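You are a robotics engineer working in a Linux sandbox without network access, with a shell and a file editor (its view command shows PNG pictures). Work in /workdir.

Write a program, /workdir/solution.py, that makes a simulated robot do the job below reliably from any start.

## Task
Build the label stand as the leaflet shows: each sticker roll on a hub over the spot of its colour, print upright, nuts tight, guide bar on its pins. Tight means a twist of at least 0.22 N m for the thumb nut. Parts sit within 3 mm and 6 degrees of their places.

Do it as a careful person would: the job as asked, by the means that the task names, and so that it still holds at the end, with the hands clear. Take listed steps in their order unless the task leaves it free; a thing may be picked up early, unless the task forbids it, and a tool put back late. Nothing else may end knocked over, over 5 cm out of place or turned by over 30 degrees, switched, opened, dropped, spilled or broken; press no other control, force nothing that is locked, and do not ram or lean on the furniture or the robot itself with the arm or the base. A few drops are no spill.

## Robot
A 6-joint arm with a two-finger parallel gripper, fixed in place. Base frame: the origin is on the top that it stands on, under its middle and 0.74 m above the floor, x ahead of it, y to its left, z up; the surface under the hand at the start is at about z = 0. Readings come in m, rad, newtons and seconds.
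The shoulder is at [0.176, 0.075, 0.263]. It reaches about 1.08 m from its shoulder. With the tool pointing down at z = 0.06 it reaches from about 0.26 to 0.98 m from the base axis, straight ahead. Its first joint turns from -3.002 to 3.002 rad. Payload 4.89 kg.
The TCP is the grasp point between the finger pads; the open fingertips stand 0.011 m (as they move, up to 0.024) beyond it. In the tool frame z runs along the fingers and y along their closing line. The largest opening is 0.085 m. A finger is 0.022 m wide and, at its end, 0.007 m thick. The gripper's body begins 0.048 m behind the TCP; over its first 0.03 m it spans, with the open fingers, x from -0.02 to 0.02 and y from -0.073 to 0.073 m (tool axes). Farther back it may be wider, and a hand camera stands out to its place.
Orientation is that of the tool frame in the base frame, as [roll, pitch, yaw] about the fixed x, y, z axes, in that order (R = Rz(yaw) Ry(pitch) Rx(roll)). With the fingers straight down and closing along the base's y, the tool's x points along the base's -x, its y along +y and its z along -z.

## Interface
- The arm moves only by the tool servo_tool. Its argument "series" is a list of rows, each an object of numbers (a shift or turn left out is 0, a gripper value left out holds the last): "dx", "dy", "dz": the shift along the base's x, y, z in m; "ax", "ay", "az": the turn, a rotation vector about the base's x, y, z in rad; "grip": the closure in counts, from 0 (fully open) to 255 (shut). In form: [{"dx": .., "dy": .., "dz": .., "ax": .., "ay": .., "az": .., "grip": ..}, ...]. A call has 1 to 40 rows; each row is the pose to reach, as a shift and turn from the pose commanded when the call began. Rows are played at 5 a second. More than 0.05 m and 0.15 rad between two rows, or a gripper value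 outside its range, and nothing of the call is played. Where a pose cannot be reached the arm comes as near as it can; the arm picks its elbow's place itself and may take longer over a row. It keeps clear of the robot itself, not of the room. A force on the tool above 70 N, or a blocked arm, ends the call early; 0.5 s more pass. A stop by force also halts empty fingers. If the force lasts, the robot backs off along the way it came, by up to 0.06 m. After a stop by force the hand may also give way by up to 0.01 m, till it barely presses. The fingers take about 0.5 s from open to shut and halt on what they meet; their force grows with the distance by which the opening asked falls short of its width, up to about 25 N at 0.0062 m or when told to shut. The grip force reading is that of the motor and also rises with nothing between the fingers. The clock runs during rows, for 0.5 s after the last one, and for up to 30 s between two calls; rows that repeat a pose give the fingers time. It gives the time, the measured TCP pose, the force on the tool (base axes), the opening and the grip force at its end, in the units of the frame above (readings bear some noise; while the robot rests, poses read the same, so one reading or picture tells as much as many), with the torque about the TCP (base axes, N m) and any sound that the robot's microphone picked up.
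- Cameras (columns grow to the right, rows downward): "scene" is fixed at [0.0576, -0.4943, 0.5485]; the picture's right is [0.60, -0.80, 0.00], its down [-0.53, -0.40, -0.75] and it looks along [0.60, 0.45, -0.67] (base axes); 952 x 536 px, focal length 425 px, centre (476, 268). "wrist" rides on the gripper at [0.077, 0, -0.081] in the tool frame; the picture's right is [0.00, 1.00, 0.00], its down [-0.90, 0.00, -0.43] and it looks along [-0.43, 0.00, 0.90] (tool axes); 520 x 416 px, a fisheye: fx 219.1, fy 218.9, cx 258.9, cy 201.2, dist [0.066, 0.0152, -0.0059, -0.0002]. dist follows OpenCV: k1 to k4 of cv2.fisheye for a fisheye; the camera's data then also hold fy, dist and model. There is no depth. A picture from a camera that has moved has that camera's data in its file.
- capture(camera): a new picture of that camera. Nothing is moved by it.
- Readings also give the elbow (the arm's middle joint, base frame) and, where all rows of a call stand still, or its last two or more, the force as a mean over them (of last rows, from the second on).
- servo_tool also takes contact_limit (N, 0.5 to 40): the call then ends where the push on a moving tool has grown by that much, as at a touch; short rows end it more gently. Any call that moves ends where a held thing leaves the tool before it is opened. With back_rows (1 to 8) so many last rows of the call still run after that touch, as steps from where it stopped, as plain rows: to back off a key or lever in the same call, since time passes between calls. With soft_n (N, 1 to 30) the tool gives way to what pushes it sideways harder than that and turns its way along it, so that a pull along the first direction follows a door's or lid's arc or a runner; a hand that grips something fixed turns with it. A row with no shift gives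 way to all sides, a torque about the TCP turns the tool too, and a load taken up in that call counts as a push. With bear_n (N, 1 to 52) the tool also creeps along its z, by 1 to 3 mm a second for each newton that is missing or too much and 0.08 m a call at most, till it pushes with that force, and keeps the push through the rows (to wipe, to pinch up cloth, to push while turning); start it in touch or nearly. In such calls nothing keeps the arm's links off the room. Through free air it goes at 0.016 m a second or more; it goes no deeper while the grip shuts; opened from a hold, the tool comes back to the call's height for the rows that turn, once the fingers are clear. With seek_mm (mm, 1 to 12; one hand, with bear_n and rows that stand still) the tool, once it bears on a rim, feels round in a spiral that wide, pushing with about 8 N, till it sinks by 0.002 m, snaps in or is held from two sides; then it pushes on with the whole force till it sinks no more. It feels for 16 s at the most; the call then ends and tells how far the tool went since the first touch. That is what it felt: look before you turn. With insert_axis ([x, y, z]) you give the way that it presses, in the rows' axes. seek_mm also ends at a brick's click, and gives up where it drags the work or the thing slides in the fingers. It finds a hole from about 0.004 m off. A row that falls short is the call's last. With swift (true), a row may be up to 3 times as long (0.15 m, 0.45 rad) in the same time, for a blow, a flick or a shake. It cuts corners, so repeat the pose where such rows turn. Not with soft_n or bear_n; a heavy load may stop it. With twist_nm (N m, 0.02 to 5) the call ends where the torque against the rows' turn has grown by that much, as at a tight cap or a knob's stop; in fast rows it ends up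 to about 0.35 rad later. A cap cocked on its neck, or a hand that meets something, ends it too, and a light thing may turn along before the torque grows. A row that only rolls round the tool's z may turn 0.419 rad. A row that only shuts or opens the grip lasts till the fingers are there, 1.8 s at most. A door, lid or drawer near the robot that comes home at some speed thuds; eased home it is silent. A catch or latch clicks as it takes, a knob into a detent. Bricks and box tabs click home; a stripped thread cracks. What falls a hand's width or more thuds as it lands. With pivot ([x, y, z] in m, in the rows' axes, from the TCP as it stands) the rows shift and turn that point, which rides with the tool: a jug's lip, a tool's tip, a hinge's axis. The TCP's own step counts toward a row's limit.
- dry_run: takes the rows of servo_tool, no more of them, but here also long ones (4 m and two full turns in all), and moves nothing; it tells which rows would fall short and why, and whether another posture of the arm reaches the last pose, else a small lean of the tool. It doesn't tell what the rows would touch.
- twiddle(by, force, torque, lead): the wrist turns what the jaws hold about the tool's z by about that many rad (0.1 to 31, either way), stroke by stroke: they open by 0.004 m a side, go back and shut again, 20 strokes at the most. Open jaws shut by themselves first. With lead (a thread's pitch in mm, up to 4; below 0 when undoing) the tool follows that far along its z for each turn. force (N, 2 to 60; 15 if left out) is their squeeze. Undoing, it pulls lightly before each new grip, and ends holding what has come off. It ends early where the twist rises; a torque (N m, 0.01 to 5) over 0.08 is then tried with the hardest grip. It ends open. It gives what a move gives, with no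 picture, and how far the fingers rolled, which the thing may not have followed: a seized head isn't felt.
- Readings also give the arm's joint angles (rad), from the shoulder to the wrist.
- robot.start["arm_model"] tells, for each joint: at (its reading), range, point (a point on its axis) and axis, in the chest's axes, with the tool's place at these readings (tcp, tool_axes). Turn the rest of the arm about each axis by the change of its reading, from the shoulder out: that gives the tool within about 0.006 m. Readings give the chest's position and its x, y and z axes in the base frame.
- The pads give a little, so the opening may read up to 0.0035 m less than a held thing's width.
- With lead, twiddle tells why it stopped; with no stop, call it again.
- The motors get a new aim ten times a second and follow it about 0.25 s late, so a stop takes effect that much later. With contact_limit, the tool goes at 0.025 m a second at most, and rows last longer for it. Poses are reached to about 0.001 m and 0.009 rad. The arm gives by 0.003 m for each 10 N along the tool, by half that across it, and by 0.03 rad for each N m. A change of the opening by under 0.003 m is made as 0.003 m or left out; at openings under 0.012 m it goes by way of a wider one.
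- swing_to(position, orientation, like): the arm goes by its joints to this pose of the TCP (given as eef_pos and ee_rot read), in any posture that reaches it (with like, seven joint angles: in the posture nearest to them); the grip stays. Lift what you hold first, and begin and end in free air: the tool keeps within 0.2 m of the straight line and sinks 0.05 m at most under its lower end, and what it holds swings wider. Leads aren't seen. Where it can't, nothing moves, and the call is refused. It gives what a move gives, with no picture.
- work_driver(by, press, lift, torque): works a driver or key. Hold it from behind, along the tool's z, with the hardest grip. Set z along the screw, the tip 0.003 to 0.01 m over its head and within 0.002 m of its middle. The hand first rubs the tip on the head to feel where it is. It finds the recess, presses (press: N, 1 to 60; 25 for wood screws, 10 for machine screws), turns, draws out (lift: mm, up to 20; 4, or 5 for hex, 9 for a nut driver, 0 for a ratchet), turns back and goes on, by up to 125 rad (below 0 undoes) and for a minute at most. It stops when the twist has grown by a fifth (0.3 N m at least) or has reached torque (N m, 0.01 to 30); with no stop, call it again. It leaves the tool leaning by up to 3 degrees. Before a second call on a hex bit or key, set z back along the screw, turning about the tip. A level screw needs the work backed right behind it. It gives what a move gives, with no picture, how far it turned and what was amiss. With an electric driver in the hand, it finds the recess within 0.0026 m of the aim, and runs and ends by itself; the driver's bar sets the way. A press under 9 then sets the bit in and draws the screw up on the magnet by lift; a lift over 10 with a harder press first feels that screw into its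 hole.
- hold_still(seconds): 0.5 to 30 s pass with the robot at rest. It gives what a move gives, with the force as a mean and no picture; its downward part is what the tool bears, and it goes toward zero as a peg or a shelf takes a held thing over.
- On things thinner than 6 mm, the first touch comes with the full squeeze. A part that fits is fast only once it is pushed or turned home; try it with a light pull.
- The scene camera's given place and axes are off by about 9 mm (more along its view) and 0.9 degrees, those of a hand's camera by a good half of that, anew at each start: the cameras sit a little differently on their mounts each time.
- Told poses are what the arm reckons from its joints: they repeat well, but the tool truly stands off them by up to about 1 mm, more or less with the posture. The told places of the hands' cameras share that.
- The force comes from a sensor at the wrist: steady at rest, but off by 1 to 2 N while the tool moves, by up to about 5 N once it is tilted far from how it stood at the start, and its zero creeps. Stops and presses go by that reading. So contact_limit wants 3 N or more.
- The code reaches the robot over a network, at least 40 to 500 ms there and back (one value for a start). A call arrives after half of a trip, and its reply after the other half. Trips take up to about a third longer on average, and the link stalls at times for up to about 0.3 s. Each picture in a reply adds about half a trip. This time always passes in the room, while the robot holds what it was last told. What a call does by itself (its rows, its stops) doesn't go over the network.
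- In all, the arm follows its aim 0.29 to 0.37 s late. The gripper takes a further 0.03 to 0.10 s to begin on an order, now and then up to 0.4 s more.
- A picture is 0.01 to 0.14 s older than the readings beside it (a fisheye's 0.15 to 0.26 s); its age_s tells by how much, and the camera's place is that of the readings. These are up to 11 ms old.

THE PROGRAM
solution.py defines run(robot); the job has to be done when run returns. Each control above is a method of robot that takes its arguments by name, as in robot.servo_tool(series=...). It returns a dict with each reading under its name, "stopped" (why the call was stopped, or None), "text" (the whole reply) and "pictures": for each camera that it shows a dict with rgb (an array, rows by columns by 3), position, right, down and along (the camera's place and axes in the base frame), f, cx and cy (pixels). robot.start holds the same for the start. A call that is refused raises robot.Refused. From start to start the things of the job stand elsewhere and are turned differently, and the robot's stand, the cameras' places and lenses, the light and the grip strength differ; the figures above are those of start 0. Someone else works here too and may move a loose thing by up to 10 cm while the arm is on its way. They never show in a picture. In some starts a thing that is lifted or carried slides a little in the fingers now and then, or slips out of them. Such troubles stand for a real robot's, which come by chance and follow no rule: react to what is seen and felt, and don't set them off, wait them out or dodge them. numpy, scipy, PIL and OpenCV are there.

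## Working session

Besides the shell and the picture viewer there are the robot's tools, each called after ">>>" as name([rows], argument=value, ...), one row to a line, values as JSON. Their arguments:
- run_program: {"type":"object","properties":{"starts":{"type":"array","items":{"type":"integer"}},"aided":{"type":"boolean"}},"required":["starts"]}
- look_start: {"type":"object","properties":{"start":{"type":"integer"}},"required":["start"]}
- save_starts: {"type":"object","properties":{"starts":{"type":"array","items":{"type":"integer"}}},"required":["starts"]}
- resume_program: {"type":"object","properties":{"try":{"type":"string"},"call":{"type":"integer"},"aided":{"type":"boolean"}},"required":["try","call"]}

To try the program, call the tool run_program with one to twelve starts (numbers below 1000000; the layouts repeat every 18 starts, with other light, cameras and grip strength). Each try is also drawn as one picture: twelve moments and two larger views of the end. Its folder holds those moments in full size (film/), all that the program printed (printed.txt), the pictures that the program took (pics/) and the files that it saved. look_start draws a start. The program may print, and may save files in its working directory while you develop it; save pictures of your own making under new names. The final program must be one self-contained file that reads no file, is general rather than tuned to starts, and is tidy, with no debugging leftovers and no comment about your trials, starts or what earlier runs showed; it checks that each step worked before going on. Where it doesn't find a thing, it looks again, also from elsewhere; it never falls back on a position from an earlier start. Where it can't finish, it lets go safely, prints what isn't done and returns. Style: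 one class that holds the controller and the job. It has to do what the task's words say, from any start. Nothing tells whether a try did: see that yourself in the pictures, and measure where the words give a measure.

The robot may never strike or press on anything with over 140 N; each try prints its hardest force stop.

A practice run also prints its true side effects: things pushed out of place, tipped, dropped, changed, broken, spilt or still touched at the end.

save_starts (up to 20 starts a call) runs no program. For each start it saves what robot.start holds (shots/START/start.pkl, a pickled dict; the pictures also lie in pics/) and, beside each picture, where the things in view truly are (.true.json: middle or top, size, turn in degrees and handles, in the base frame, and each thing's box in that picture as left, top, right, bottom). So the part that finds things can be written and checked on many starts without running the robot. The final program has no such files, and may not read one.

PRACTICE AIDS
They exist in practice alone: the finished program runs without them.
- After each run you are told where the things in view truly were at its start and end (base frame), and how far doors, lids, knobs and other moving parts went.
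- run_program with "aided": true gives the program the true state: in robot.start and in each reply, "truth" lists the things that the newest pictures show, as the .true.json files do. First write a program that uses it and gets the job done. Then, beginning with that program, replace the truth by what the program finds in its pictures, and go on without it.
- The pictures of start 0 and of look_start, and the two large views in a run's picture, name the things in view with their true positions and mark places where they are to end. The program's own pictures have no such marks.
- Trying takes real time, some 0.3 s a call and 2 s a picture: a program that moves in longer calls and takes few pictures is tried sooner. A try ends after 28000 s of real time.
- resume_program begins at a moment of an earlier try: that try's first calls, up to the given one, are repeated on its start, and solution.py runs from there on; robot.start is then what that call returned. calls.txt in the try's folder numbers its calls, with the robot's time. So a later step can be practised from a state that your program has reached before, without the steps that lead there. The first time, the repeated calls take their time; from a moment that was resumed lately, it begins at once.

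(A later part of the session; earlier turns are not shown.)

```bash
cd /workdir && sed -n 275,392p src/z_job.py
```

```text
            return any(np.linalg.norm(np.cross(other.origin + UP * kind.height - view.position, ray)) < 0.015
                       for other in self.on_stand() if other.kind is kind)

        found = [part for part in find_parts(view, kind, middle, reach, self.place[2]) if not on_stand(part)]
        for part in reversed(found):
            self.loose = [other for other in self.loose if other.kind is not kind
                          or np.linalg.norm(other.origin - part.origin) > 0.03] + [part]
        return found

    def take_stock(self, views):
        self.loose = []
        for view, kind in product(views, (HUB, ROLL, NUT, BAR)):
            self.note_loose(view, kind, view.position, 0.8 * view.position[2])
        self.clutter = clutter_heights(views, self.grid, self.place, self.known_heights() > 0)

    def survey(self, wide=False):
        self.set_fingers(FULL_OPENING)
        views = self.look_around(wide)
        if not any(self.follow_stand(view) for view in reversed(views)):
            raise RuntimeError("the stand is not to be seen")
        self.take_stock(views)

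    def search(self, kind, colour):
        """Finds a part that has got out of place, and the views that show it; looks first where it was left."""
        def unknown(views, middle):
            for part in find_fallen(views, kind, colour, middle, self.place[2]):
                known = any(np.linalg.norm(middle_of(part) - middle_of(other)) < 0.012
                            for other in self.loose + self.on_stand() if other.kind is kind)
                if not known and distance_to(self.clutter >= TALL)[cells_of(middle_of(part), self.grid)] > -0.01:
                    return part
            return None

        for site in [self.left_at, *self.sites(False), *self.sites(True)]:
            views = self.look_from_three_sides(site)
            for offset in sorted(product((0.0, -0.1, 0.1), repeat=2), key=np.linalg.norm):
                part, near = unknown(views, site[:2] + offset), views
                if part and any(offset):
                    near = self.look_from_three_sides(middle_of(part))
                    part = unknown(near, middle_of(part))
                if part:
                    return part, near
        return None, []

    def measure_held(self, view):
        """Finds how the part sits in the fingers now."""
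        part = find_held(view, self.in_hand(), self.axes)
        if part is None:
            raise RuntimeError(f"the {self.held.kind.name} is not seen in the fingers")
        self.note_held(part)

    # ------------------------------------------------------------ planning

    def known_heights(self, without=None):
        local = (self.grid - self.place[:3]) @ turn(UP * self.place[3])
        x, y = np.abs(local[..., 0]), local[..., 1]
        layers = [PLATE_TOP * ((x < PLATE_HALF_LENGTH) & (y > PLATE_BACK) & (y < PLATE_FRONT)),
                  PIN_TOP * (np.hypot(x - PIN_X, y - PIN_Y) < 0.008),
                  STUD_TOP * (np.minimum(np.hypot(x, y), np.hypot(x - STUD_PITCH, y)) < 0.006)]
        parts = [part for part in self.loose + self.on_stand() if part is not without]
        return np.max(layers + [part_heights(part, self.grid) for part in parts], axis=0)

    def room_map(self, without=None):
        """For each of the map's levels, the cells' distances from whatever stands higher."""
        heights = np.maximum(self.known_heights(without), self.clutter)
        return np.array([distance_to(heights > level) for level in MAP_LEVELS])

    def gaps(self, rooms, pose, opening):
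        """The room beside each of the hand's balls and, last, beside the end of the forearm."""
        balls = hand_balls(opening)
        centres = np.r_[balls[:, :3] @ pose[1].T + pose[0], [self.posture(*pose).forearm_end]]
        radii = np.r_[balls[:, 3], 0.0]
        rows, columns = cells_of(centres, self.grid)
        levels = np.maximum(np.searchsorted(MAP_LEVELS, centres[:, 2] - radii) - 1, 0)
        return np.where(centres[:, 2] - radii > self.place[2], rooms[levels, rows, columns] - radii, -0.1)

    def roomiest(self, poses, opening, without=None, surcharge=lambda axes: 0.0):
        """Of several tool poses, the one in reach that leaves the hand most room and needs least turning."""
        rooms = self.room_map(without)
        wanted = np.r_[0.01 + 0.5 * hand_balls(opening)[:, 3], 0.02]
        yaw = self.unwound(self.aim, self.aim_axes)[0]

        def cost(pose):
            crowding = np.sum(np.clip(1 - self.gaps(rooms, pose, opening) / wanted, 0, None) ** 2)
            turning = abs(self.unwound(*pose)[0] - yaw)
            return crowding + 0.2 * turning + 12 * np.arccos(min(1.0, -pose[1][2, 2])) + surcharge(pose[1])

        poses = [(position, axes) for position, axes in poses
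                 if self.reachable(position, axes) and self.reachable(np.r_[position[:2], HOVER_Z + 0.015], axes)]
        if not poses:
            raise RuntimeError("a place is out of the arm's reach")
        return min(poses, key=cost)

    def plan_grip(self, part):
        """The tool's axes for taking a part. It is tilted to reach far, or so that it can right a fallen part."""
        def tilt_left(axes):
            tilt = upright_tilt(part.kind, axes.T @ part.axes)
            return 30 * max(0.0, abs(tilt - np.clip(tilt, *TILT_RANGE)) - 0.3)

        along = part.axes[:, 0 if part.kind is BAR else 2]
        yaws = np.arctan2(along[1], along[0]) + np.linspace(0, 2 * np.pi, 2 if part.kind is BAR else 48, endpoint=False)
        options = [tool_axes(yaw, tilt) for yaw, tilt in product(yaws, np.arange(-4, 8) * 0.15)]
        poses = [(grip_point(part, axes), axes) for axes in options if abs(axes[:, 1] @ along) < 0.1]
        return self.roomiest(poses, part.kind.width + FINGER_GAP, part, tilt_left)[1]

    def pose_for(self, point, yaw):
        """The tool's pose that stands the held part on a point, as upright as the hand can hold it."""
        held = self.held
        axes = tool_axes(yaw, np.clip(upright_tilt(held.kind, held.axes), *TILT_RANGE))
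        if held.kind is BAR:
            along = axes @ held.axes[:, 0]
            axes = turn(UP * wrap(self.place[3] - np.arctan2(along[1], along[0]), np.pi)) @ axes
        part = new_part(held.kind, axes @ held.origin, axes @ held.axes)
        return point - np.r_[middle_of(part)[:2], lowest(part)], axes

    def free_spot(self):
        """A point of the table near the stand with room for the held part and the hand."""
        room = np.minimum(self.room_map()[0], 0.15 if self.held.kind is BAR else 0.1)
        reach = np.linalg.norm((self.grid - self.arm.root)[..., :2], axis=-1)
```

```bash
cd /workdir && cat src/a_head.py src/b_geom.py src/c_stand.py
```

```text
"""Builds the label stand: three hubs, three sticker rolls, three thumb nuts, then the guide bar.

Lengths are in metres and angles in radians. A place is an array [x, y, z, yaw].
"""
from itertools import combinations, permutations, product
from types import SimpleNamespace

import cv2
import numpy as np
from scipy.ndimage import gaussian_filter1d
from scipy.optimize import least_squares
from scipy.spatial.transform import Rotation

# The stand's frame lies on the table under the middle stud: x along the studs, y towards the pins.
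PLATE_BOTTOM, PLATE_TOP, SPOT_TOP = 0.004, 0.0116, 0.013
PLATE_HALF_LENGTH = 0.128
PLATE_BACK, PLATE_FRONT = -0.040, 0.068
SPOT_RADIUS = 0.036
STUD_PITCH = 0.085
STUD_TOP = 0.073
PIN_X, PIN_Y, PIN_SHOULDER, PIN_TOP = 0.112, 0.054, 0.027, 0.048
BAR_HALF_LENGTH = 0.124
HUES = {"red": 0.0, "yellow": 48.0, "green": 135.0}
DARK_PRINT = {"yellow"}

# A part's frame lies in the middle of its underside. Round parts are stacks of (radius, bottom, top).
# The fingertips reach down to tips; on the stand the bore meets its peg at entry, and the part rests at rest.
HUB = SimpleNamespace(name="hub", stack=[(0.029, 0.0, 0.004), (0.0116, 0.004, 0.046)], bore=0.005, radius=0.029,
                      height=0.046, width=0.0236, tips=0.012, entry=STUD_TOP, rest=SPOT_TOP)
ROLL = SimpleNamespace(name="roll", stack=[(0.0269, 0.0, 0.040)], bore=0.0126, radius=0.027,
                       height=0.040, width=0.054, tips=0.012, entry=0.059, rest=0.017)
NUT = SimpleNamespace(name="nut", stack=[(0.014, 0.0, 0.0044), (0.0186, 0.0044, 0.018)], bore=0.0044, radius=0.019,
                      height=0.018, width=0.038, tips=0.0035, entry=STUD_TOP, rest=0.066)
BAR = SimpleNamespace(name="guide bar", bore=0.0046, radius=0.009,
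                      height=0.018, width=0.018, tips=0.005, entry=PIN_TOP, rest=PIN_SHOULDER)
LABEL_MARGIN = 0.0023
NUT_SEAT = 0.059
NUT_PITCH_MM = 1.25
NUT_TORQUE = 0.34

FULL_OPENING = 0.0853
FINGER_GAP = 0.014
APPROACH = 0.04
HOVER_Z = 0.135
SURVEY_Z = 0.31
ROOM_BEHIND = 0.2    # the hand goes no farther behind the stand, where the leaflet and the wall are
MAP_CELL = 0.004
MAP_LEVELS = np.array([0.002, 0.015, 0.032, 0.05, 0.065, 0.09])
TALL = 0.28
TILT_RANGE = (-0.55, 1.05)

UP = np.array([0.0, 0.0, 1.0])
TOOL_DOWN = np.diag([-1.0, 1.0, -1.0])


# ---------------------------------------------------------------- geometry

def unit(v):
    return v / (np.linalg.norm(v, axis=-1, keepdims=True) + 1e-12)


def wrap(angle, period=2 * np.pi):
    return (angle + period / 2) % period - period / 2


def turn(vector):
    return Rotation.from_rotvec(vector).as_matrix()


def turn_between(start, end):
    return Rotation.from_matrix(end @ start.T).as_rotvec()


def tool_axes(yaw, tilt=0.0, lean=0.0):
    """The tool's axes; a positive tilt swings the camera up over the fingers."""
    return Rotation.from_euler("ZYX", [yaw, tilt, lean]).as_matrix() @ TOOL_DOWN


def tool_angles(axes):
    return Rotation.from_matrix(axes @ TOOL_DOWN).as_euler("ZYX")


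def placed(points, place):
    return np.asarray(points, float) @ turn(UP * place[3]).T + place[:3]


def circle(radius, z, x=0.0, count=48):
    """An outline: pairs of close points, which give a point of an edge and its direction."""
    angle = np.linspace(0, 2 * np.pi, count, endpoint=False)[:, None] + [0.0, 0.01]
    return np.stack([x + radius * np.cos(angle), radius * np.sin(angle), np.full_like(angle, z)], -1)


def line(start, end, count=24):
    share = np.linspace(0.05, 0.95, count)[:, None, None] + np.array([[0.0], [0.005]])
    return np.array(start) + share * (np.array(end) - np.array(start))


def rectangle(half_length, back, front, heights, counts):
    corners = [(-half_length, back), (half_length, back), (half_length, front), (-half_length, front)]
    return np.concatenate([line([*corners[k], z], [*corners[(k + 1) % 4], z], counts[k % 2])
                           for k, z in enumerate(np.broadcast_to(heights, 4))])


# ---------------------------------------------------------------- pictures

def make_view(picture):
    rgb = np.asarray(picture["rgb"], np.float32)
    axes = Rotation.from_matrix(np.column_stack([picture[k] for k in ("right", "down", "along")])).as_matrix()
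    return SimpleNamespace(
        rgb=rgb, smooth=cv2.GaussianBlur(rgb, (0, 0), 0.7), clear=np.ones(rgb.shape[:2], np.float32), blockers=[],
        position=np.array(picture["position"], float), axes=axes,
        focal=np.array([picture["f"], picture.get("fy", picture["f"])]), centre=np.array([picture["cx"], picture["cy"]]),
        fisheye=np.array(picture["dist"]) if picture.get("model") == "fisheye" else None)


def remounted(view, mount):
    """The view with its camera shifted and turned on its mount."""
    moved = {"position": view.position + view.axes @ mount[:3], "axes": view.axes @ turn(mount[3:])}
    return SimpleNamespace(**{**vars(view), **moved})


def project(view, points):
    ray = (points - view.position) @ view.axes
    off_axis = np.hypot(ray[..., 0], ray[..., 1]) + 1e-12
    angle = np.minimum(np.arctan2(off_axis, ray[..., 2]), 1.5)
    if view.fisheye is None:
        radius = np.tan(angle)
    else:
        radius = angle * np.polyval([*view.fisheye[::-1], 1.0], angle ** 2)
    return ray[..., :2] * (radius / off_axis)[..., None] * view.focal + view.centre


def sample(image, pixels):
    """The image's values at a list or a grid of pixels; zero outside of it."""
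    grid = np.ascontiguousarray(pixels if pixels.ndim == 3 else pixels[None], np.float32)
    values = cv2.remap(image, grid, None, cv2.INTER_LINEAR)
    return values if pixels.ndim == 3 else values[0]


def level_grid(middle, reach, cell):
    steps = np.arange(-round(reach / cell), round(reach / cell) + 1) * cell
    x, y = np.meshgrid(middle[0] + steps, middle[1] + steps)
    return np.stack([x, y, np.full_like(x, middle[2])], -1)


def from_above(view, grid):
    """The picture laid onto a level grid, and the cells that it shows."""
    pixels = project(view, grid)
    return sample(view.rgb, pixels), sample(view.clear, pixels) > 0.99


def ring_mean(image, inner, outer, cell):
    size = int(outer / cell) + 1
    radius = np.hypot(*np.mgrid[-size:size + 1, -size:size + 1]) * cell
    kernel = ((radius >= inner) & (radius <= outer)).astype(np.float32)
    return cv2.filter2D(image.astype(np.float32), -1, kernel / kernel.sum())


def peaks(score, floor, gap, count):
    """Cells of the highest maxima, at least gap cells apart."""
    score = score.astype(np.float32)
    found = []
    while len(found) < count:
        _, best, _, (column, row) = cv2.minMaxLoc(score)
        if best < floor:
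            break
        found.append((row, column))
        cv2.circle(score, (column, row), int(gap), floor - 1.0, -1)
    return found


def coloured(rgb, colour):
    hsv = cv2.cvtColor(np.asarray(rgb, np.float32).reshape(1, -1, 3), cv2.COLOR_RGB2HSV).reshape(np.shape(rgb))
    spread, vivid = {"red": (20, 0.45), "yellow": (16, 0.52), "green": (40, 0.33)}[colour]
    return (np.abs(wrap(hsv[..., 0] - HUES[colour], 360)) < spread) & (hsv[..., 1] > vivid) & (hsv[..., 2] > 35)


def find_edges(view, outline, span):
    """The strongest edge within span pixels across each point of an outline."""
    ends = project(view, outline)
    normal = unit(ends[:, 1] - ends[:, 0])[:, ::-1] * [1, -1]
    offsets = np.arange(-span - 2, span + 2.01, 0.25)
    pixels = ends[:, :1] + normal[:, None] * offsets[:, None]
    slope = 4 * np.linalg.norm(gaussian_filter1d(sample(view.rgb, pixels), 2.5, axis=1, order=1), axis=-1)
    best = 8 + slope[:, 8:-8].argmax(1)
    before, peak, after = (slope[np.arange(len(best)), best + k] for k in (-1, 0, 1))
    offset = offsets[best] + 0.125 * np.clip((before - after) / (before - 2 * peak + after - 1e-9), -1, 1)
    seen = sample(view.clear, pixels).min(1) > 0.99
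    sharp = seen & (peak >= before) & (peak >= after)
    return SimpleNamespace(pixel=ends[:, 0] + normal * offset[:, None], normal=normal, offset=offset, seen=seen,
                           weight=sharp * np.clip(peak / 8.0, 0.0, 1.0))


def fit_outlines(model, guess, spread, spans):
    """Fits the numbers for which model(numbers), a list of (view, outline), lies on the pictures' edges.

    spread tells how far each number may lie from its guess.
    """
    guess, spread = np.array(guess, float), np.array(spread, float)
    change = np.zeros(len(guess))
    for span in spans:
        edges = [find_edges(view, outline, span) for view, outline in model(guess + change * spread)]

        def misfit(trial, edges=edges, scale=span / 5):
            miss = np.concatenate([((project(view, outline[:, 0]) - edge.pixel) * edge.normal).sum(1)
                                   for (view, outline), edge in zip(model(guess + trial * spread), edges)])
            robust = scale * np.sign(miss) * np.sqrt(np.log1p((miss / scale) ** 2))
            return np.r_[robust * np.concatenate([edge.weight for edge in edges]), 0.5 * trial]

        change = least_squares(misfit, change, method="lm", max_nfev=12 * (len(guess) + 1)).x
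    return guess + change * spread


def edge_support(view, outline):
    """The share of an outline's visible points that lie on an edge of their direction, and the visible share."""
    edge = find_edges(view, outline, 1.25)
    across, along = (np.linalg.norm(sample(view.smooth, edge.pixel + step) - sample(view.smooth, edge.pixel - step), axis=1)
                     for step in (edge.normal, edge.normal[:, ::-1] * [1, -1]))
    hits = (edge.weight > 0.15) & (across > 2.5 * along)
    return hits.sum() / max(edge.seen.sum(), 1), edge.seen.mean()


# ---------------------------------------------------------------- finding the stand

def stud_points(z):
    return np.array([[k * STUD_PITCH, 0.0, z] for k in (-1, 0, 1)])


def stand_outline(eye, place):
    """The rims of the spots and the plate's silhouette, in the stand's frame."""
    x, y, _ = (eye - place[:3]) @ turn(UP * place[3])
    side_in_view = (y < PLATE_BACK, x > PLATE_HALF_LENGTH, y > PLATE_FRONT, x < -PLATE_HALF_LENGTH)
    plate = rectangle(PLATE_HALF_LENGTH, PLATE_BACK, PLATE_FRONT, np.where(side_in_view, PLATE_BOTTOM, PLATE_TOP), (48, 24))
    return np.concatenate([plate] + [circle(SPOT_RADIUS, SPOT_TOP, k * STUD_PITCH, 60) for k in (-1, 0, 1)])


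def find_bare_stand(view, middle, reach, cell=0.003):
    """Looks for three coloured spots in a row on a dark plate; gives its place and their colours, or None."""
    grid = level_grid([middle[0], middle[1], SPOT_TOP], reach, cell)
    rgb, _ = from_above(view, grid)
    spots = {}
    for colour in HUES:
        mask = coloured(rgb, colour)
        score = ring_mean(mask, 0.0, 0.033, cell) - ring_mean(mask, 0.040, 0.048, cell)
        spots[colour] = [(grid[at], score[at]) for at in peaks(score, 0.5, 0.04 / cell, 6)]
    best, best_score = None, 0.0
    for colours in permutations(HUES):
        for row in product(*(spots[colour] for colour in colours)):
            points = np.array([point for point, _ in row])
            along = points[2] - points[0]
            place = np.r_[points.mean(0)[:2], 0.0, np.arctan2(along[1], along[0])]
            miss = np.abs(placed(stud_points(SPOT_TOP), place) - points).max()
            if miss > 0.015:
                continue
            front, behind = (np.median(sample(view.rgb, project(view, placed(
                line([-0.1, y, SPOT_TOP], [0.1, y, SPOT_TOP])[:, 0], place)))) for y in (0.055, -0.064))
            score = sum(value for _, value in row) - 50 * miss
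            if front < 0.85 * behind and score > best_score:
                best, best_score = SimpleNamespace(place=place, colours=colours, pixels=project(view, points)), score
    return best


def calibrate(views, sightings):
    """The stand's place and the wrist camera's seat on its mount, from several views of the spots."""
    spread = np.array([0.03, 0.03, 0.003, 0.1] + [0.005] * 3 + [0.012] * 3)
    guess = np.r_[sightings[0].place, np.zeros(6)]

    def misfit(change):
        numbers = guess + change * spread
        spots = placed(stud_points(SPOT_TOP), numbers[:4])
        return np.concatenate([(project(remounted(view, numbers[4:]), spots) - sighting.pixels).ravel()
                               for view, sighting in zip(views, sightings)] + [change])

    def model(numbers):
        return [(remounted(view, numbers[4:]), placed(outline, numbers[:4])) for view, outline in zip(views, outlines)]

    outlines = [stand_outline(view.position, guess[:4]) for view in views]
    rough = guess + spread * least_squares(misfit, np.zeros(10), loss="soft_l1").x
    numbers = fit_outlines(model, rough, spread, (5, 3, 2, 1.5))
    support = np.median([edge_support(view, outline)[0] for view, outline in model(numbers)])
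    return numbers[:4], numbers[4:], support


def track_stand(view, place, parts, spans, twist):
    """The stand's place near a known one, and how well the edges in view bear it out (None if too few are)."""
    outline = stand_outline(view.position, place)
    outline = outline[in_sight(placed(outline[:, 0], place), view.position, parts)]
    place = fit_outlines(lambda trial: [(view, placed(outline, trial))], place, [0.002, 0.002, 0.0, twist], spans)
    support, seen = edge_support(view, placed(outline, place))
    return place, support if seen * len(outline) > 50 else None


def find_moved_stand(view, place, colours, cell=0.003):
    """Rough places near the old one where the stand's outline and the rims of its spots show."""
    grid = level_grid(place[:3] + UP * SPOT_TOP, 0.3, cell)
    rgb, shown = from_above(view, grid)
    edges = np.clip(np.hypot(*np.gradient(np.log(cv2.GaussianBlur(rgb.max(2), (0, 0), 1.0) + 8))), 0, 0.1) * 10 * shown
    rims = [ring_mean(coloured(rgb, colour), 0.030, SPOT_RADIUS, cell) for colour in colours]
    found = []
    for yaw in place[3] + np.arange(-0.8, 0.8, 0.04):
        def summed(image, points, yaw=yaw):
            kernel = np.zeros((105, 105), np.float32)
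            columns, rows = np.round(placed(points, np.array([0, 0, 0, yaw]))[:, :2] / cell + 52).astype(int).T
            kernel[rows, columns] = 1.0
            return cv2.filter2D(image.astype(np.float32), -1, kernel / kernel.sum())

        score = summed(edges, stand_outline(place[:3], place)[:, 0])
        score += sum(summed(rim, stud[None]) for rim, stud in zip(rims, stud_points(0.0))) / 3
        found += [(score[at], np.r_[grid[at][:2], place[2], yaw]) for at in peaks(score, 0.5, 1, 1)]
    return [guess for _, guess in sorted(found, key=lambda item: -item[0])[:4]]
```

```bash
cd /workdir && cat src/d_parts.py src/d_z_fallen.py src/e_map.py
```

```text
# ---------------------------------------------------------------- finding the parts

def new_part(kind, origin, axes=np.eye(3), colour=None):
    return SimpleNamespace(kind=kind, origin=np.array(origin, float), axes=axes, colour=colour, support=0.0, seen=0.0)


def on_part(points, part):
    return np.asarray(points) @ part.axes.T + part.origin


def middle_of(part):
    return on_part(UP * part.kind.height / 2, part)


def as_stack(part):
    """The part's bulk as a stack of cylinders, with the frame that it stands in."""
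    if part.kind is BAR:
        return SimpleNamespace(origin=middle_of(part), axes=part.axes[:, [1, 2, 0]],
                               stack=[(0.011, -BAR_HALF_LENGTH, BAR_HALF_LENGTH)])
    return SimpleNamespace(origin=part.origin, axes=part.axes, stack=part.kind.stack)


def extent(part, direction):
    """How far the part reaches from its middle in a direction."""
    bulk = as_stack(part)
    *across, along = direction @ bulk.axes
    return (bulk.origin - middle_of(part)) @ direction + max(
        z * along + min(radius, part.kind.radius) * np.hypot(*across) for radius, *ends in bulk.stack for z in ends)


def lowest(part):
    return middle_of(part)[2] - extent(part, -UP)


def hidden_by_stack(points, eye, stack, margin=-0.0002):
    along = unit(eye - points)[:, None] * np.arange(0.001, 0.2, 0.0015)[:, None] + points[:, None]
    radius = np.hypot(along[..., 0], along[..., 1])
    return np.any([((radius < r + margin) & (along[..., 2] > low - margin) & (along[..., 2] < high + margin)).any(1)
                   for r, low, high in stack], axis=0)


def in_sight(points, eye, parts):
    """Which of the points none of the parts hides."""
    seen = np.ones(len(points), bool)
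    for bulk in map(as_stack, parts):
        seen &= ~hidden_by_stack((points - bulk.origin) @ bulk.axes, (eye - bulk.origin) @ bulk.axes, bulk.stack, 0.003)
    return seen


def bar_outline(part):
    """The edges of the bar's upper face."""
    quarter = round(np.arctan2(-part.axes[2, 1], part.axes[2, 2]) / (np.pi / 2))
    pieces = [rectangle(BAR_HALF_LENGTH, -BAR.radius, BAR.radius, BAR.radius, (36, 6))]
    if quarter % 2 == 0:
        pieces += [circle(BAR.bore, BAR.radius, x, 20) for x in (-PIN_X, PIN_X)]
    return np.concatenate(pieces) @ turn([quarter * np.pi / 2, 0.0, 0.0]).T + UP * BAR.radius


def round_outline(kind, eye):
    """The rims and flanks of a round part that show from the eye."""
    below, above = eye[2] < 0, eye[2] > kind.height
    pieces = [circle(kind.bore, z, count=24) for z, shows in ((0.0, below), (kind.height, above)) if shows]
    for radius, low, high in kind.stack:
        if high - low < 0.01:
            pieces.append(circle(radius, high if kind is HUB and not below else low))
            continue
        margin = LABEL_MARGIN * (kind is ROLL)
        pieces.append(circle(radius, high - margin * (not above)))
        if kind is not HUB:
            pieces.append(circle(radius, low + margin * (not below)))
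        distance = np.hypot(*eye[:2])
        if distance > 2 * radius:
            for side in (-1, 1):
                angle = np.arctan2(eye[1], eye[0]) + side * np.arccos(radius / distance)
                x, y = radius * np.cos(angle), radius * np.sin(angle)
                pieces.append(line([x, y, low], [x, y, high], round(330 * (high - low))))
    outline = np.concatenate(pieces)
    return outline[~hidden_by_stack(outline[:, 0], eye, kind.stack)]


def part_outline(part, view):
    """The part's edges that this view can see, in the part's own frame."""
    if part.kind is BAR:
        return bar_outline(part)
    return round_outline(part.kind, (view.position - part.origin) @ part.axes)


def fit_part(views, part, spread, spans, frame=np.eye(3)):
    """The part moved onto its edges; spread limits its shifts along the frame's axes and its turns about them."""
    outlines = [part_outline(part, view) for view in views]
    shown = [in_sight(on_part(outline[:, 0], part), view.position, view.blockers)
             for view, outline in zip(views, outlines)]
    pairs = [(view, outline[mask]) for view, outline, mask in zip(views, outlines, shown) if mask.sum() > 8]
    if not pairs:
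        return new_part(part.kind, part.origin, part.axes, part.colour)
    top = UP * part.kind.height

    def moved(numbers):
        axes = turn(frame @ numbers[3:]) @ part.axes
        return new_part(part.kind, part.origin + frame @ numbers[:3] + (part.axes - axes) @ top, axes, part.colour)

    def model(numbers):
        trial = moved(numbers)
        return [(view, on_part(outline, trial)) for view, outline in pairs]

    numbers = fit_outlines(model, np.zeros(6), spread, spans)
    fitted = moved(numbers)
    support, seen = np.array([edge_support(view, outline) for view, outline in model(numbers)]).T
    counts = seen * [len(outline) for _, outline in pairs]
    fitted.support, fitted.seen = support @ counts / max(counts.sum(), 1), counts.sum() / sum(map(len, outlines))
    return fitted


def ring_colours(view, part, radius, z, x=0.0):
    return sample(view.rgb, project(view, on_part(circle(radius, z, x)[:, 0], part)))


def dark_bores(view, middle, reach, z, cell=0.001):
    """Points at height z where a small dark hole lies in a face that is lighter all round."""
    grid = level_grid([middle[0], middle[1], z], reach, cell)
    rgb, shown = from_above(view, grid)
    grey = cv2.GaussianBlur(rgb.mean(2), (0, 0), 0.0012 / cell)
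    radius = np.hypot(*np.mgrid[-9:10, -9:10]) * cell
    darkest_around = cv2.erode(grey, (np.abs(radius - 0.007) < 0.0005).astype(np.uint8))
    score = (darkest_around - grey) / (darkest_around + 20) * shown
    return [grid[at] for at in peaks(score, 0.1, 0.01 / cell, 40)]


def guess_parts(view, kind, middle, reach, floor):
    """Places where an upright part of this kind may stand on a level floor."""
    top = floor + kind.height
    if kind is HUB:
        return [new_part(HUB, point - UP * HUB.height) for point in dark_bores(view, middle, reach, top)]
    if kind is BAR:
        return [new_part(BAR, (a + b) / 2 - UP * BAR.height, turn(UP * np.arctan2(b[1] - a[1], b[0] - a[0])))
                for a, b in combinations(dark_bores(view, middle, reach + PIN_X, top), 2)
                if abs(np.linalg.norm(a - b) - 2 * PIN_X) < 0.006]
    cell = 0.002
    grid = level_grid([middle[0], middle[1], top if kind is ROLL else (floor + top) / 2], reach, cell)
    rgb, shown = from_above(view, grid)
    if kind is NUT:
        grey = rgb.max(2)
        scores = {None: 1.1 - ring_mean(grey, 0.0, 0.018, cell) / (ring_mean(grey, 0.022, 0.028, cell) + 1)}
    else:
        masks = {colour: coloured(rgb, colour) for colour in HUES}
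        grey = rgb.max(2)
        hole = np.clip(1.3 - ring_mean(grey, 0.0, 0.011, cell) / (ring_mean(grey, 0.015, 0.025, cell) + 1), 0, 1)
        scores = {colour: ring_mean(mask, 0.015, 0.026, cell) * hole for colour, mask in masks.items()}
    return [new_part(kind, [*grid[at][:2], floor], colour=colour)
            for colour, score in scores.items() for at in peaks(score * shown, 0.45, 0.03 / cell, 14)]


def looks_right(view, part):
    """Whether the part's faces have the shades of its kind."""
    kind = part.kind
    if kind is BAR:
        return all(np.median(ring_colours(view, part, 0.002, kind.height, x))
                   < 0.85 * np.median(ring_colours(view, part, 0.007, kind.height, x)) for x in (-PIN_X, PIN_X))
    if kind is ROLL:
        face = ring_colours(view, part, 0.020, kind.height)
        return coloured(face, part.colour).mean() > 0.75
    around = np.median(ring_colours(view, part, kind.radius + 0.015, 0.0).max(1))
    if kind is NUT:
        face = np.concatenate([ring_colours(view, part, radius, kind.height) for radius in (0.008, 0.014)]).max(1)
        return np.percentile(face, 95) < 0.7 * around and np.ptp(np.percentile(face, [5, 95])) < 0.25 * around
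    face = np.concatenate([ring_colours(view, part, 0.0085, kind.height), ring_colours(view, part, 0.022, 0.004)])
    return np.percentile(face.min(1), 10) > 0.5 * around and np.median(np.ptp(face, axis=1) / (face.max(1) + 1)) < 0.25


def find_parts(view, kind, middle, reach, floor):
    """The upright parts of a kind that the view shows around a point, the clearest first."""
    spread = [0.005, 0.005, 0.0, 0.0, 0.0, 0.03 if kind is BAR else 0.0]
    fitted = [fit_part([view], guess, spread, (4, 2, 1.5))
              for guess in guess_parts(view, kind, middle, reach, floor) if looks_right(view, guess)]
    return sorted((part for part in fitted if part.seen > 0.6 and part.support > 0.55 and looks_right(view, part)),
                  key=lambda part: -part.support)


def find_held(view, part, tool):
    """The held part near where it was: between the pads it can slide down, and turn about their closing line."""
    free = [0.003, 0.0003, 0.003, 0.003, 0.1, 0.01 * (part.kind is BAR)]

    def refitted(drop, angle, spans=(8, 5, 3)):
        axes = turn(tool[:, 1] * angle) @ part.axes
        origin = part.origin + (part.axes - axes)[:, 2] * part.kind.height - UP * drop
        rough = fit_part([view], new_part(part.kind, origin, axes, part.colour), free, spans, tool)
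        return fit_part([view], rough, free, (2, 1.5), tool)

    fits = [refitted(0.0, 0.0, ())]
    if part.kind is not BAR and fits[0].support > 0.5:
        rim = circle(part.kind.stack[-1][0], part.kind.height)[:, 0]
        shift = np.linalg.norm(project(view, on_part(rim, fits[0])) - project(view, on_part(rim, part)), axis=1)
        if shift.mean() < 1.5:
            return part
    for angles in ((0.0,), (-0.25, 0.25), (-0.55, 0.55, -0.85, 0.85)):
        fits += [refitted(*change) for change in product(np.arange(0.0, 0.8 * part.kind.height, 0.005), angles)]
        best = max(fits, key=lambda fit: fit.support - 0.3 * np.linalg.norm(fit.axes[:, 2] - part.axes[:, 2]))
        if best.support > 0.65:
            break
    return best if best.support > 0.5 else None


def unobstructed(views):
    """The wrist picture's pixels that the open hand doesn't cover: the hand is dark in every view."""
    greys = [cv2.GaussianBlur(view.rgb.max(2), (0, 0), 1.0) for view in views]
    hand = (np.max([grey / np.percentile(grey, 80) for grey in greys], axis=0) < 0.55).astype(np.uint8)
    hand = cv2.morphologyEx(hand, cv2.MORPH_CLOSE, np.ones((9, 9), np.uint8))
    return 1.0 - cv2.dilate(hand, np.ones((5, 5), np.uint8)).astype(np.float32)


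# ---------------------------------------------------------------- finding a part that has fallen

def edge_channels(view, known):
    """For each of eight directions, how clearly the pixels lie near such an edge; known points are left out."""
    down, right = np.gradient(np.log(view.smooth + 10), axis=(0, 1))
    doubled = ((right + 1j * down) ** 2).sum(2)
    strength = (np.clip(np.sqrt(np.abs(doubled)) / 0.06 - 0.2, 0, 1) * view.clear).astype(np.float32)
    for pixel in np.round(project(view, known)).astype(int).tolist():
        cv2.circle(strength, pixel, 2, 0.0, -1)
    channels = np.array([cv2.GaussianBlur(cv2.dilate(strength * np.sin(np.angle(doubled) / 2 - k * np.pi / 8) ** 8,
                                                     np.ones((3, 3))), (0, 0), 1.2) for k in range(8)], np.float32)
    return channels - 0.5 * np.roll(channels, 4, axis=0)


def attitudes(kind):
    """The ways in which a part may lie, about evenly spread."""
    if kind is BAR:
        angles = product(np.arange(0, np.pi, 0.05), (-0.3, -0.15, 0.0, 0.15, 0.3))
    else:
        angles = [(yaw, tilt) for tilt in np.arange(0, 3.2 if kind is HUB else 1.6, np.pi / 12)
                  for yaw in np.linspace(0, 2 * np.pi, 1 + round(23 * abs(np.sin(tilt))), endpoint=False)]
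    return Rotation.from_euler("ZY", list(angles)).as_matrix()


def guess_fallen(views, kind, middle, floor):
    """The poses within 5 cm of a point in which the part's outline meets most edges in all of the views."""
    offsets = np.concatenate([level_grid(UP * z, 0.052, 0.004).reshape(-1, 3) for z in np.arange(-0.012, 0.013, 0.006)])
    centres = [np.r_[middle[:2], floor + z] for z in (0.02, 0.05, 0.08)]
    width = views[0].clear.shape[1]
    shifts = [[np.round(project(view, centre + offsets) - project(view, centre)).astype(np.int32) @ np.int32([1, width])
               for view in views] for centre in centres]
    guesses = []
    for axes in attitudes(kind):
        parts = [new_part(kind, centre - axes[:, 2] * kind.height / 2, axes) for centre in centres]
        outlines = [part_outline(parts[0], view)[::2] for view in views]
        for part, part_shifts in zip(parts, shifts):
            score = -1.0 * (lowest(part) + offsets[:, 2] < floor - 0.006)
            for view, outline, shift in zip(views, outlines, part_shifts):
                start, end = np.moveaxis(project(view, on_part(outline, part)), 1, 0)
                channel = np.round(np.arctan2(*(end - start).T[::-1]) * 8 / np.pi) % 8
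                index = (channel * view.clear.size + np.round(start) @ [1, width]).astype(np.int32)
                score = score + view.channels.take(index[:, None] + shift, mode="clip").mean(0) / len(views)
            guesses.append((score.max(), new_part(kind, part.origin + offsets[score.argmax()], axes)))
    chosen = []
    for _, part in sorted(guesses, key=lambda guess: -guess[0]):
        if sum(np.linalg.norm(middle_of(part) - middle_of(other)) < 0.015 for other in chosen) < 4 and len(chosen) < 16:
            chosen.append(part)
    return chosen


def has_its_shade(view, part):
    """The share of the part's bulk that shows in the shade of its kind."""
    bulk = as_stack(part)
    radius, low, high = bulk.stack[-1]
    points = np.concatenate([circle(0.7 * radius, z, count=8)[:, 0] for z in np.linspace(low, high, 9)[1:-1]])
    rgb = sample(view.rgb, project(view, on_part(points, bulk)))
    light = rgb.max(1) / np.median(view.rgb.max(2)[view.clear > 0])
    if part.kind is ROLL:
        return min(1.0, 2.6 * coloured(rgb, part.colour).mean())
    if part.kind is NUT:
        return np.mean((light < 0.6) & (saturation(rgb) < 0.4) | brassy(rgb))
    return np.mean((light > 0.35) & (saturation(rgb) < 0.35))


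def saturation(rgb):
    return np.ptp(rgb, axis=-1) / (rgb.max(-1) + 1)


def brassy(rgb):
    return (saturation(rgb) > 0.4) & (rgb[..., 0] > rgb[..., 1]) & (rgb[..., 1] > 0.6 * rgb[..., 0])


def brass_in_sight(view, nut):
    """The share of the nut's underside that shows as brass."""
    facing = unit(view.position - nut.origin) @ nut.axes[:, 2] < -0.15
    return facing * brassy(ring_colours(view, nut, 0.009, 0.0)).mean()


def right_way_up(views, part):
    """The part, turned over if the views show that it is: a nut's brass is below, a label's headline above."""
    evidence = 0.0
    for view in views:
        eye = unit((view.position - middle_of(part)) @ part.axes)
        if part.kind is NUT:
            face = ring_colours(view, part, 0.009, part.kind.height + 0.002 if eye[2] > 0 else 0.002)
            evidence += eye[2] * (1 - 3 * brassy(face).mean())
        elif part.kind is ROLL and np.hypot(*eye[:2]) > 0.3:
            angle, z = np.meshgrid(np.arctan2(eye[1], eye[0]) + np.linspace(-0.8, 0.8, 44),
                                   [0.012, 0.014, 0.016, 0.024, 0.026, 0.028])
            side = np.stack([ROLL.radius * np.cos(angle), ROLL.radius * np.sin(angle), z], -1)
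            shade = np.log(sample(view.rgb, project(view, on_part(side, part))) + 10)
            contrast = np.abs(shade - gaussian_filter1d(shade, 4, axis=1)).reshape(2, -1).mean(1) + 0.01
            ink = shade.reshape(2, -1).mean(1) * (-1 if part.colour in DARK_PRINT else 1)
            lower, upper = np.log(contrast) + 1.5 * ink
            evidence += np.hypot(*eye[:2]) * (upper - lower)
    if evidence > -0.1:
        return part
    _, low, high = part.kind.stack[-1]
    return new_part(part.kind, on_part(UP * (low + high), part), part.axes * [1, -1, -1], part.colour)


def find_fallen(views, kind, colour, middle, floor):
    """The parts of a kind near a point, however they lie, the clearest first."""
    spread, found = [0.005] * 3 + [0.15] * 3, []
    for part in guess_fallen(views, kind, middle, floor):
        part.colour = colour
        if np.mean([has_its_shade(view, part) for view in views]) < 0.4:
            continue
        part = fit_part(views, right_way_up(views, fit_part(views, part, spread, (6, 4, 2))), spread, (3, 2, 1.5))
        if kind is BAR and not any(looks_right(view, part) for view in views):
            axes = part.axes @ turn([np.pi / 2, 0.0, 0.0])
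            part = fit_part(views, new_part(BAR, middle_of(part) - axes[:, 2] * BAR.radius, axes), spread, (2, 1.5))
        if kind is NUT:     # half of a tipped nut's rims are dark on dark, so its brass counts as well
            part.support += 0.15 * max(brass_in_sight(view, part) for view in views)
        if (part.support > 0.55 and part.seen > 0.4 and lowest(part) > floor - 0.005
                and np.mean([has_its_shade(view, part) for view in views]) > 0.55):
            found.append(part)
    return sorted(found, key=lambda part: -part.support)


# ---------------------------------------------------------------- room for the hand

def bare_table(view, grid, sure):
    """The grid's cells that look like the table does at most of the sure cells, and the cells in view."""
    rgb, shown = from_above(view, grid)
    if (sure & shown).sum() < 500:
        return np.zeros((2, *shown.shape), bool)
    shade = np.log(cv2.GaussianBlur(rgb, (0, 0), 0.7) + 8)
    shade -= np.median(shade[sure & shown], axis=0)
    light = shade.mean(2)
    tint = np.linalg.norm(shade - light[..., None], axis=2)
    rough = np.hypot(*np.gradient(light))
    plain = (tint < 0.035 + 0.03 * np.abs(light)) & (light > -0.8) & (rough < 0.06)
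    sunlit = (light > 0.1) & ((shade[..., 0] > shade[..., 2] - 0.02) | (rgb[..., 0] > 240))
    return shown & (plain | sunlit), shown


def clutter_heights(views, grid, place, known):
    """A height for whatever else takes up the table: wide things count as tall, narrow ones as low."""
    x, y, _ = np.moveaxis((grid - place[:3]) @ turn(UP * place[3]), -1, 0)
    sure = (np.abs(x) < 0.25) & (np.abs(y - 0.05) < 0.17) & ~known
    bare, shown = np.sum([bare_table(view, grid, sure) for view in views], axis=0)

    def wider_than(mask, width):
        disc = cv2.getStructuringElement(cv2.MORPH_ELLIPSE, (round(width / MAP_CELL) | 1,) * 2)
        return cv2.morphologyEx(mask.astype(np.uint8), cv2.MORPH_OPEN, disc)

    taken = wider_than((bare < 0.5 * shown + 0.01) & (distance_to(known) > 0.01), 0.012) > 0
    return np.where(distance_to(wider_than(taken, 0.15) > 0) < 0.035, TALL, 0.03) * taken


def distance_to(mask):
    """Each cell's distance from the mask; negative inside of it."""
    outside, inside = (cv2.distanceTransform(m.astype(np.uint8), cv2.DIST_L2, 5) for m in (~mask, mask))
    return np.clip((outside - inside) * MAP_CELL, -1.0, 1.0)


def cells_of(points, grid):
    """The rows and columns of the map's cells under the points."""
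    return tuple(np.round((points - grid[0, 0])[..., 1::-1] / MAP_CELL).astype(int).clip(0, len(grid) - 1).T)


def part_heights(part, grid):
    """The height that a part takes up over each cell."""
    bulk = as_stack(part)
    points = on_part(np.concatenate([circle(ring, z, count=96)[:, 0] for radius, low, high in bulk.stack
                                     for ring in np.arange(radius - 0.002, 0.0, -0.002)
                                     for z in np.arange(high, low, -0.002)]), bulk)
    heights = np.zeros(grid.shape[:2])
    np.maximum.at(heights, cells_of(points, grid), points[:, 2])
    return heights


def fingertip_reach(opening):
    """How far the fingertips stand beyond the TCP: they swing on links of 57 mm."""
    return np.sqrt(0.057 ** 2 - (opening / 2 - 0.006) ** 2) - 0.033


def hand_balls(opening):
    """The hand as balls (x, y, z, radius) in the tool's frame: fingertips, linkages, camera and wrist."""
    half, tip = opening / 2, fingertip_reach(opening)
    fingers = [[(x * 0.007, y * (half + 0.004), tip - 0.004, 0.005), (x * 0.006, y * (half + 0.016), -0.028, 0.014),
                (0.0, y * 0.055, -0.062, 0.022)] for x, y in product((-1, 1), repeat=2)]
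    return np.concatenate(fingers + [[(0.085, 0, -0.095, 0.035), (-0.055, 0, -0.14, 0.035), (0, 0, -0.11, 0.045),
                                      (0, 0, -0.19, 0.05), (0, 0, -0.26, 0.06)]])


def grip_point(part, axes):
    """Where the TCP has to be to take a part with the tool's axes so; tilted pads take it by their lower corners."""
    kind = part.kind
    middle = on_part(UP * (kind.tips + kind.height) / 2, part)
    tips = max(middle[2] - 0.017, lowest(part) + (kind.tips if part.axes[2, 2] > 0.8 else 0.0025))
    if kind is BAR:
        tips = middle_of(part)[2] - kind.radius + kind.tips
    height = tips - fingertip_reach(kind.width) * axes[2, 2] + 0.011 * abs(axes[2, 0])
    middle += axes[:, 0] * np.clip(0.012 * axes[2, 0], -0.007, 0.007) * abs(part.axes[2, 2])
    towards_camera = 0.008 * unit(axes[:, 0] * [1, 1, 0]) * (kind is BAR)
    return middle + axes[:, 2] * (height - middle[2]) / axes[2, 2] + towards_camera


def upright_tilt(kind, axes):
    """The tool's tilt at which a part with these axes, in the tool's frame, stands upright."""
    return np.arctan(axes[2, 0] / axes[0, 0]) if kind is BAR else np.arctan2(axes[0, 2], -axes[2, 2])


def squared_up(part, position, axes):
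    """The part as the closing pads leave it: midway between them and flat against them."""
    across, along = axes[:, 1], part.axes[:, 0 if part.kind is BAR else 2]
    turned = turn(np.cross(across, along) * (across @ along)) @ part.axes
    if part.kind is BAR:
        turned = turned @ turn([wrap(np.arctan2(across @ turned[:, 2], across @ turned[:, 1]), np.pi / 2), 0.0, 0.0])
    middle = middle_of(part) - across * ((middle_of(part) - position) @ across)
    return new_part(part.kind, middle - turned[:, 2] * part.kind.height / 2, turned, part.colour)
```

```bash
cd /workdir && ls runs/019_start7 && tail -40 runs/019_start7/log.txt | cut -c1-260; cat dev/trace.py dev/drop.py dev/quick.py dev/bar.py
```

```text
calls.txt
data.pkl
film
film.png
log.txt
pics
printed.txt
solution.py
= search [guide bar  o[740.1 -11.   -0.9] z[-0.006  0.015  1.   ] s0.91, [, , ]]  TRUE [(' bar', [0.739, -0.011, 0.009], 180)]
> hover_over guide bar  o[740.1 -11.   -0.9] z[-0.006  0.015  1.   ] s0.91
  #111 t221.7 servo  [731.6 -11.2 310.1] [ 0.6  0.1 -0.3] F [0.6, -0.7, -0.3] op 0.0852  
  #112 t223.8 servo  [731.8 -11.2 135.2] [ 0.6  0.1 -0.3] F [-0.1, 0.2, 0.3] op 0.0852  
  #113 capture pic29
> grip guide bar  o[739.8 -10.7  -0.4] z[-0.009  0.005  1.   ] s0.92
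  #114 t225.5 servo  [731.8 -11.2 135.3] [ 0.1  0.1 -0.3] F [-0.1, 0.1, 0.4] op 0.0324  
  #115 t226.8 servo  [731.8 -11.2 135.3] [ 0.1  0.1 -0.3] F [0.0, 0.1, 0.4] op 0.0324  
  #116 t230.8 servo {'contact_limit': 5.0} [731.3 -11.1  68.1] [ 0.1  0.1 -0.3] F [0.0, 0.3, 0.8] op 0.0324  
  #117 capture pic30
  #118 t232.3 servo  [731.3 -11.2  68.3] [ 0.1  0.1 -0.3] F [-0.2, 0.4, 0.7] op 0.0324  
  #119 t235.0 servo {'contact_limit': 5.0} [731.6 -11.   28.3] [ 0.1  0.1 -0.3] F [0.2, 0.0, 0.7] op 0.0324  
  #120 t236.3 servo  [731.5 -10.9  28.4] [ 0.1  0.1 -0.2] F [-0.4, 0.4, 1.1] op 0.018  
  #121 capture pic31
  #122 t238.3 servo  [730.7 -11.  120. ] [ 0.1  0.1 -0.3] F [-0.1, 0.0, -2.8] op 0.018  
  #123 capture pic32
= measure_held None guide bar  o[-8.2 -0.3 28.7] z[ 0.013 -0.    -1.   ] s0.82 tilt0.7 TRUE d[-0.2  0.6  0.3] tilt180
> carry_over [ 0.5308 -0.1802  0.0271]
  #124 t242.1 servo  [ 522.6 -180.7  120.3] [-0.3  1.  -0.1] F [0.4, 0.4, 0.1] op 0.0 stopped in row 13: the held thing left the tool; the commanded pose is 
!! carry_over the guide bar slipped out of the fingers
!! fit the guide bar slipped out of the fingers
  #125 t243.3 servo  [ 522.6 -180.6  134.8] [-0.3  1.  -0.1] F [-0.1, -0.2, -0.7] op 0.0  
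  #126 t245.0 servo  [ 522.6 -180.6  134.7] [-0.3  1.  -0.1] F [0.1, -0.4, -0.6] op 0.0852  
> fit guide bar 1 True
  #127 t246.5 servo  [ 531.  -179.6  134.6] [-0.3 -0.1 -0.3] F [-0.1, 0.0, 0.1] op 0.0852  
  #128 t247.5 servo  [ 531.  -179.7  134.7] [-0.3 -0.1 -0.3] F [-0.3, -0.1, 0.2] op 0.0852  
  #129 capture pic33
= follow_stand True [ 530.79 -234.33    0.14] 0.06
= height_on_stand 8.09639679420597e-05 
> press_bar_home
  #130 t249.5 servo  [ 531.  -180.   134.7] [-0.3 -0.2  0.1] F [-0.1, 0.2, -0.2] op 0.0  
  #131 t251.1 servo  [ 488.4 -180.4  135.1] [0.2 0.1 0.1] F [0.5, 0.3, -0.2] op 0.0  
  #132 t252.4 servo  [ 488.5 -180.4  109.2] [0.2 0.2 0.2] F [0.2, -0.2, 0.3] op 0.0  
  #133 t255.5 servo {'contact_limit': 5.0} [ 488.7 -180.7   69.2] [0.2 0.1 0.1] F [0.0, -0.1, 1.0] op 0.0 stopped in row 12: the force on the tool changed by as much as was ask 
  #134 t257.0 servo  [ 488.6 -180.2  109.1] [0.2 0.2 0.1] F [0.3, -0.3, -0.8] op 0.0  
  #135 t258.8 servo  [ 573.5 -180.   109. ] [ 0.2 -0.1  0. ] F [-0.4, -0.1, -0.2] op 0.0  
  #136 t261.9 servo {'contact_limit': 5.0} [ 572.9 -179.8   69.5] [0.2 0.  0. ] F [0.0, -0.3, 0.9] op 0.0 stopped in row 12: the force on the tool changed by as much as was ask 
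  #137 t263.6 servo  [ 572.8 -179.4  134.4] [ 0.2 -0.1  0. ] F [0.2, 0.0, -0.4] op 0.0  
  #138 t265.5 servo  [ 572.8 -179.4  134.2] [-0.2 -0.1  0. ] F [0.2, -0.3, 0.0] op 0.0852  
  #139 t267.6 servo  [ 572.5 -179.9  309.7] [-0.2 -0.1  0. ] F [0.6, -0.1, -0.3] op 0.0852  


# ======================= development harness (not part of the final program)
import pickle as _pk, traceback as _tb, functools as _ft
np.set_printoptions(suppress=True, linewidth=200)
_LOG=[];_PICS=[]
_NAMES={'hub':'roll hub','roll':'sticker roll','nut':'thumb nut','guide bar':'guide bar'}
def _log(*a): _LOG.append(' '.join(map(str,a)))
class _Proxy:
    def __init__(s,r): s._r=r; s.start=r.start; s.Refused=r.Refused; s.n=0; s.job=None; s.truth=None
    def __getattr__(s,name):
        f=getattr(s._r,name)
        def call(**kw):
            r=f(**kw); s.n+=1
            if name=='capture':
                s.truth=r.get('truth'); _log(f'  #{s.n} capture pic{len(_PICS)}')
                j=s.job;p=dict(r['pictures'][kw['camera']]);p.update(n=s.n,truth=s.truth,reading={k:j.reading[k] for k in('eef_pos','ee_rot','opening')},mount=j.mount,place=j.place,known=[(p.kind.name,p.origin,p.axes,p.colour,k<len(j.loose)) for k,p in enumerate(j.loose+(j.on_stand() if j.fitted else []))],held=j.held and (j.held.kind.name,j.held.origin,j.held.axes,j.held.colour));_PICS.append(p)
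            else:
                ex={k:v for k,v in r.items() if k not in ('text','clock','eef_pos','ee_rot','ft_force','torque','opening','grasp_force','elbow','chest position','chest axes','truth','pictures',"joints allow a turn about the tool's z of",'joint angles','mean force','stopped') and not k.startswith('stopped')}
                _log(f'  #{s.n} t{r["clock"]}',name[:5],{k:v for k,v in kw.items() if k!='series'} or '',(np.array(r['eef_pos'])*1000).round(1),np.degrees(tool_angles(Rotation.from_euler('xyz',r['ee_rot']).as_matrix())).round(1),'F',r['ft_force'],'op',r['opening'],(r['stopped'] or '')[:70],ex or '')
            return r
        return call
def _desc(p): return f'{p.kind.name} {p.colour or ""} o{(p.origin*1000).round(1)} z{p.axes[:,2].round(3)} s{p.support:.2f}'
def _fmt(a):
    if isinstance(a,SimpleNamespace): return _desc(a) if hasattr(a,'kind') else getattr(a,'name','')
    if isinstance(a,np.ndarray): return str(np.degrees(tool_angles(a)).round(1)) if a.shape==(3,3) else str(a.round(4))
    if isinstance(a,(list,tuple)): return '['+', '.join(map(_fmt,a))+']'
    return str(a)
def _wrap(name,after=None):
    f=getattr(LabelStandBuilder,name,None)
    if f is None: return
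    def g(self,*a,**k):
        if not after: _log('>',name,*map(_fmt,a))
        try: r=f(self,*a,**k)
        except RuntimeError as e: _log('!!',name,e); raise
        if after: _log('=',name,_fmt(r),after(self))
        return r
    setattr(LabelStandBuilder,name,g)
def _held(j):
    p=j.in_hand();c=p.origin+p.axes[:,2]*p.kind.height/2
    T=[t for t in (j.robot.truth or []) if t['name']==_NAMES[p.kind.name]]
    t=min(T,key=lambda t:np.linalg.norm(t['centre']-c)) if T else None
    return _desc(j.held)+f' tilt{np.degrees(np.arccos(min(1,p.axes[2,2]))):.1f}'+(f' TRUE d{((c-t["centre"])*1000).round(1)} tilt{t["tilt"]}' if t else '')
for _n in ('fit','fetch','grip','carry_over','line_up','slide_on','tighten','press_bar_home','survey','set_down','retrieve','hover_over','roll_bar_over','nudge','look_from_three_sides'): _wrap(_n)
_wrap('measure_held',_held);_wrap('follow_stand',lambda j:f'{(j.place[:3]*1000).round(2)} {np.degrees(j.place[3]):.2f}');_wrap('height_on_stand',lambda j:'')
_wrap('search',lambda j:' TRUE '+str([(t['name'][-4:],t['centre'],t['tilt']) for t in j.robot.truth or [] if t['name'] in _NAMES.values() and np.linalg.norm((t['centre']-j.left_at)[:2])<.15 and (t['tilt']>2 or t['centre'][2] not in (.036,.037,.068))]))
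_wrap('take_stock',lambda j:'\n    '+'\n    '.join(map(_desc,j.loose)))
def run(robot):
    px=_Proxy(robot);job=px.job=LabelStandBuilder(px)
    try: job.build()
    except Exception: print(_tb.format_exc()[-600:])
    finally:
        open('log.txt','w').write('\n'.join(_LOG)+'\n')
        _pk.dump(dict(pics=_PICS,open_view=job.open_view,clutter=job.clutter,grid=job.grid),open('data.pkl','wb'))

# ======================= development only: lets parts fall near the stand, to exercise the recovery
_rng=np.random.default_rng()
_line_up=LabelStandBuilder.line_up;_done=set()
def _dropping(self,seat):
    k=self.held.kind;key=(k.name,round(seat[0],3))
    if key not in _done and (k is BAR or _rng.random()<0.7):
        _done.add(key);a=_rng.uniform(0,2*np.pi);d=_rng.uniform(0.012,0.07)*np.array([np.cos(a),np.sin(a),0])
        if k is BAR: d=turn(UP*self.place[3])@[_rng.uniform(-.03,.03),_rng.uniform(-.11,0.02),0]
        self.move(self.aim+d);_log('DROP',k.name,d.round(3));self.held,self.left_at=None,self.position;self.set_fingers(self.reading["opening"]+0.02);self.robot.hold_still(seconds=1.0)
        raise RuntimeError('test drop')
    _done.add(key)
    return _line_up(self,seat)
LabelStandBuilder.line_up=_dropping
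_print=print
def print(*a):
    if 'test drop' not in str(a): _print(*a)

# development only: skips the tightening and lays the bar on its side once
_hos=LabelStandBuilder.height_on_stand
def _fake(self,point): self._fake=True
def _hos2(self,*a):
    if getattr(self,'_fake',False): self._fake=False;return 0.0
    return _hos(self,*a)
LabelStandBuilder.tighten=_fake;LabelStandBuilder.height_on_stand=_hos2
_fetch=LabelStandBuilder.fetch
def _fetch2(self,kind,colour):
    _fetch(self,kind,colour)
    if kind is BAR and not getattr(self,'_tipped',False):
        self._tipped=True;h=self.held;c=middle_of(h);h.axes=h.axes@turn([np.pi/2,0,0]);h.origin=c-h.axes[:,2]*.009;self.set_down();raise RuntimeError('test drop')
LabelStandBuilder.fetch=_fetch2

# development only: goes straight to the bar
_fit=LabelStandBuilder.fit
LabelStandBuilder.fit=lambda self,kind,index,again: _fit(self,kind,index,again) if kind is BAR else None
```

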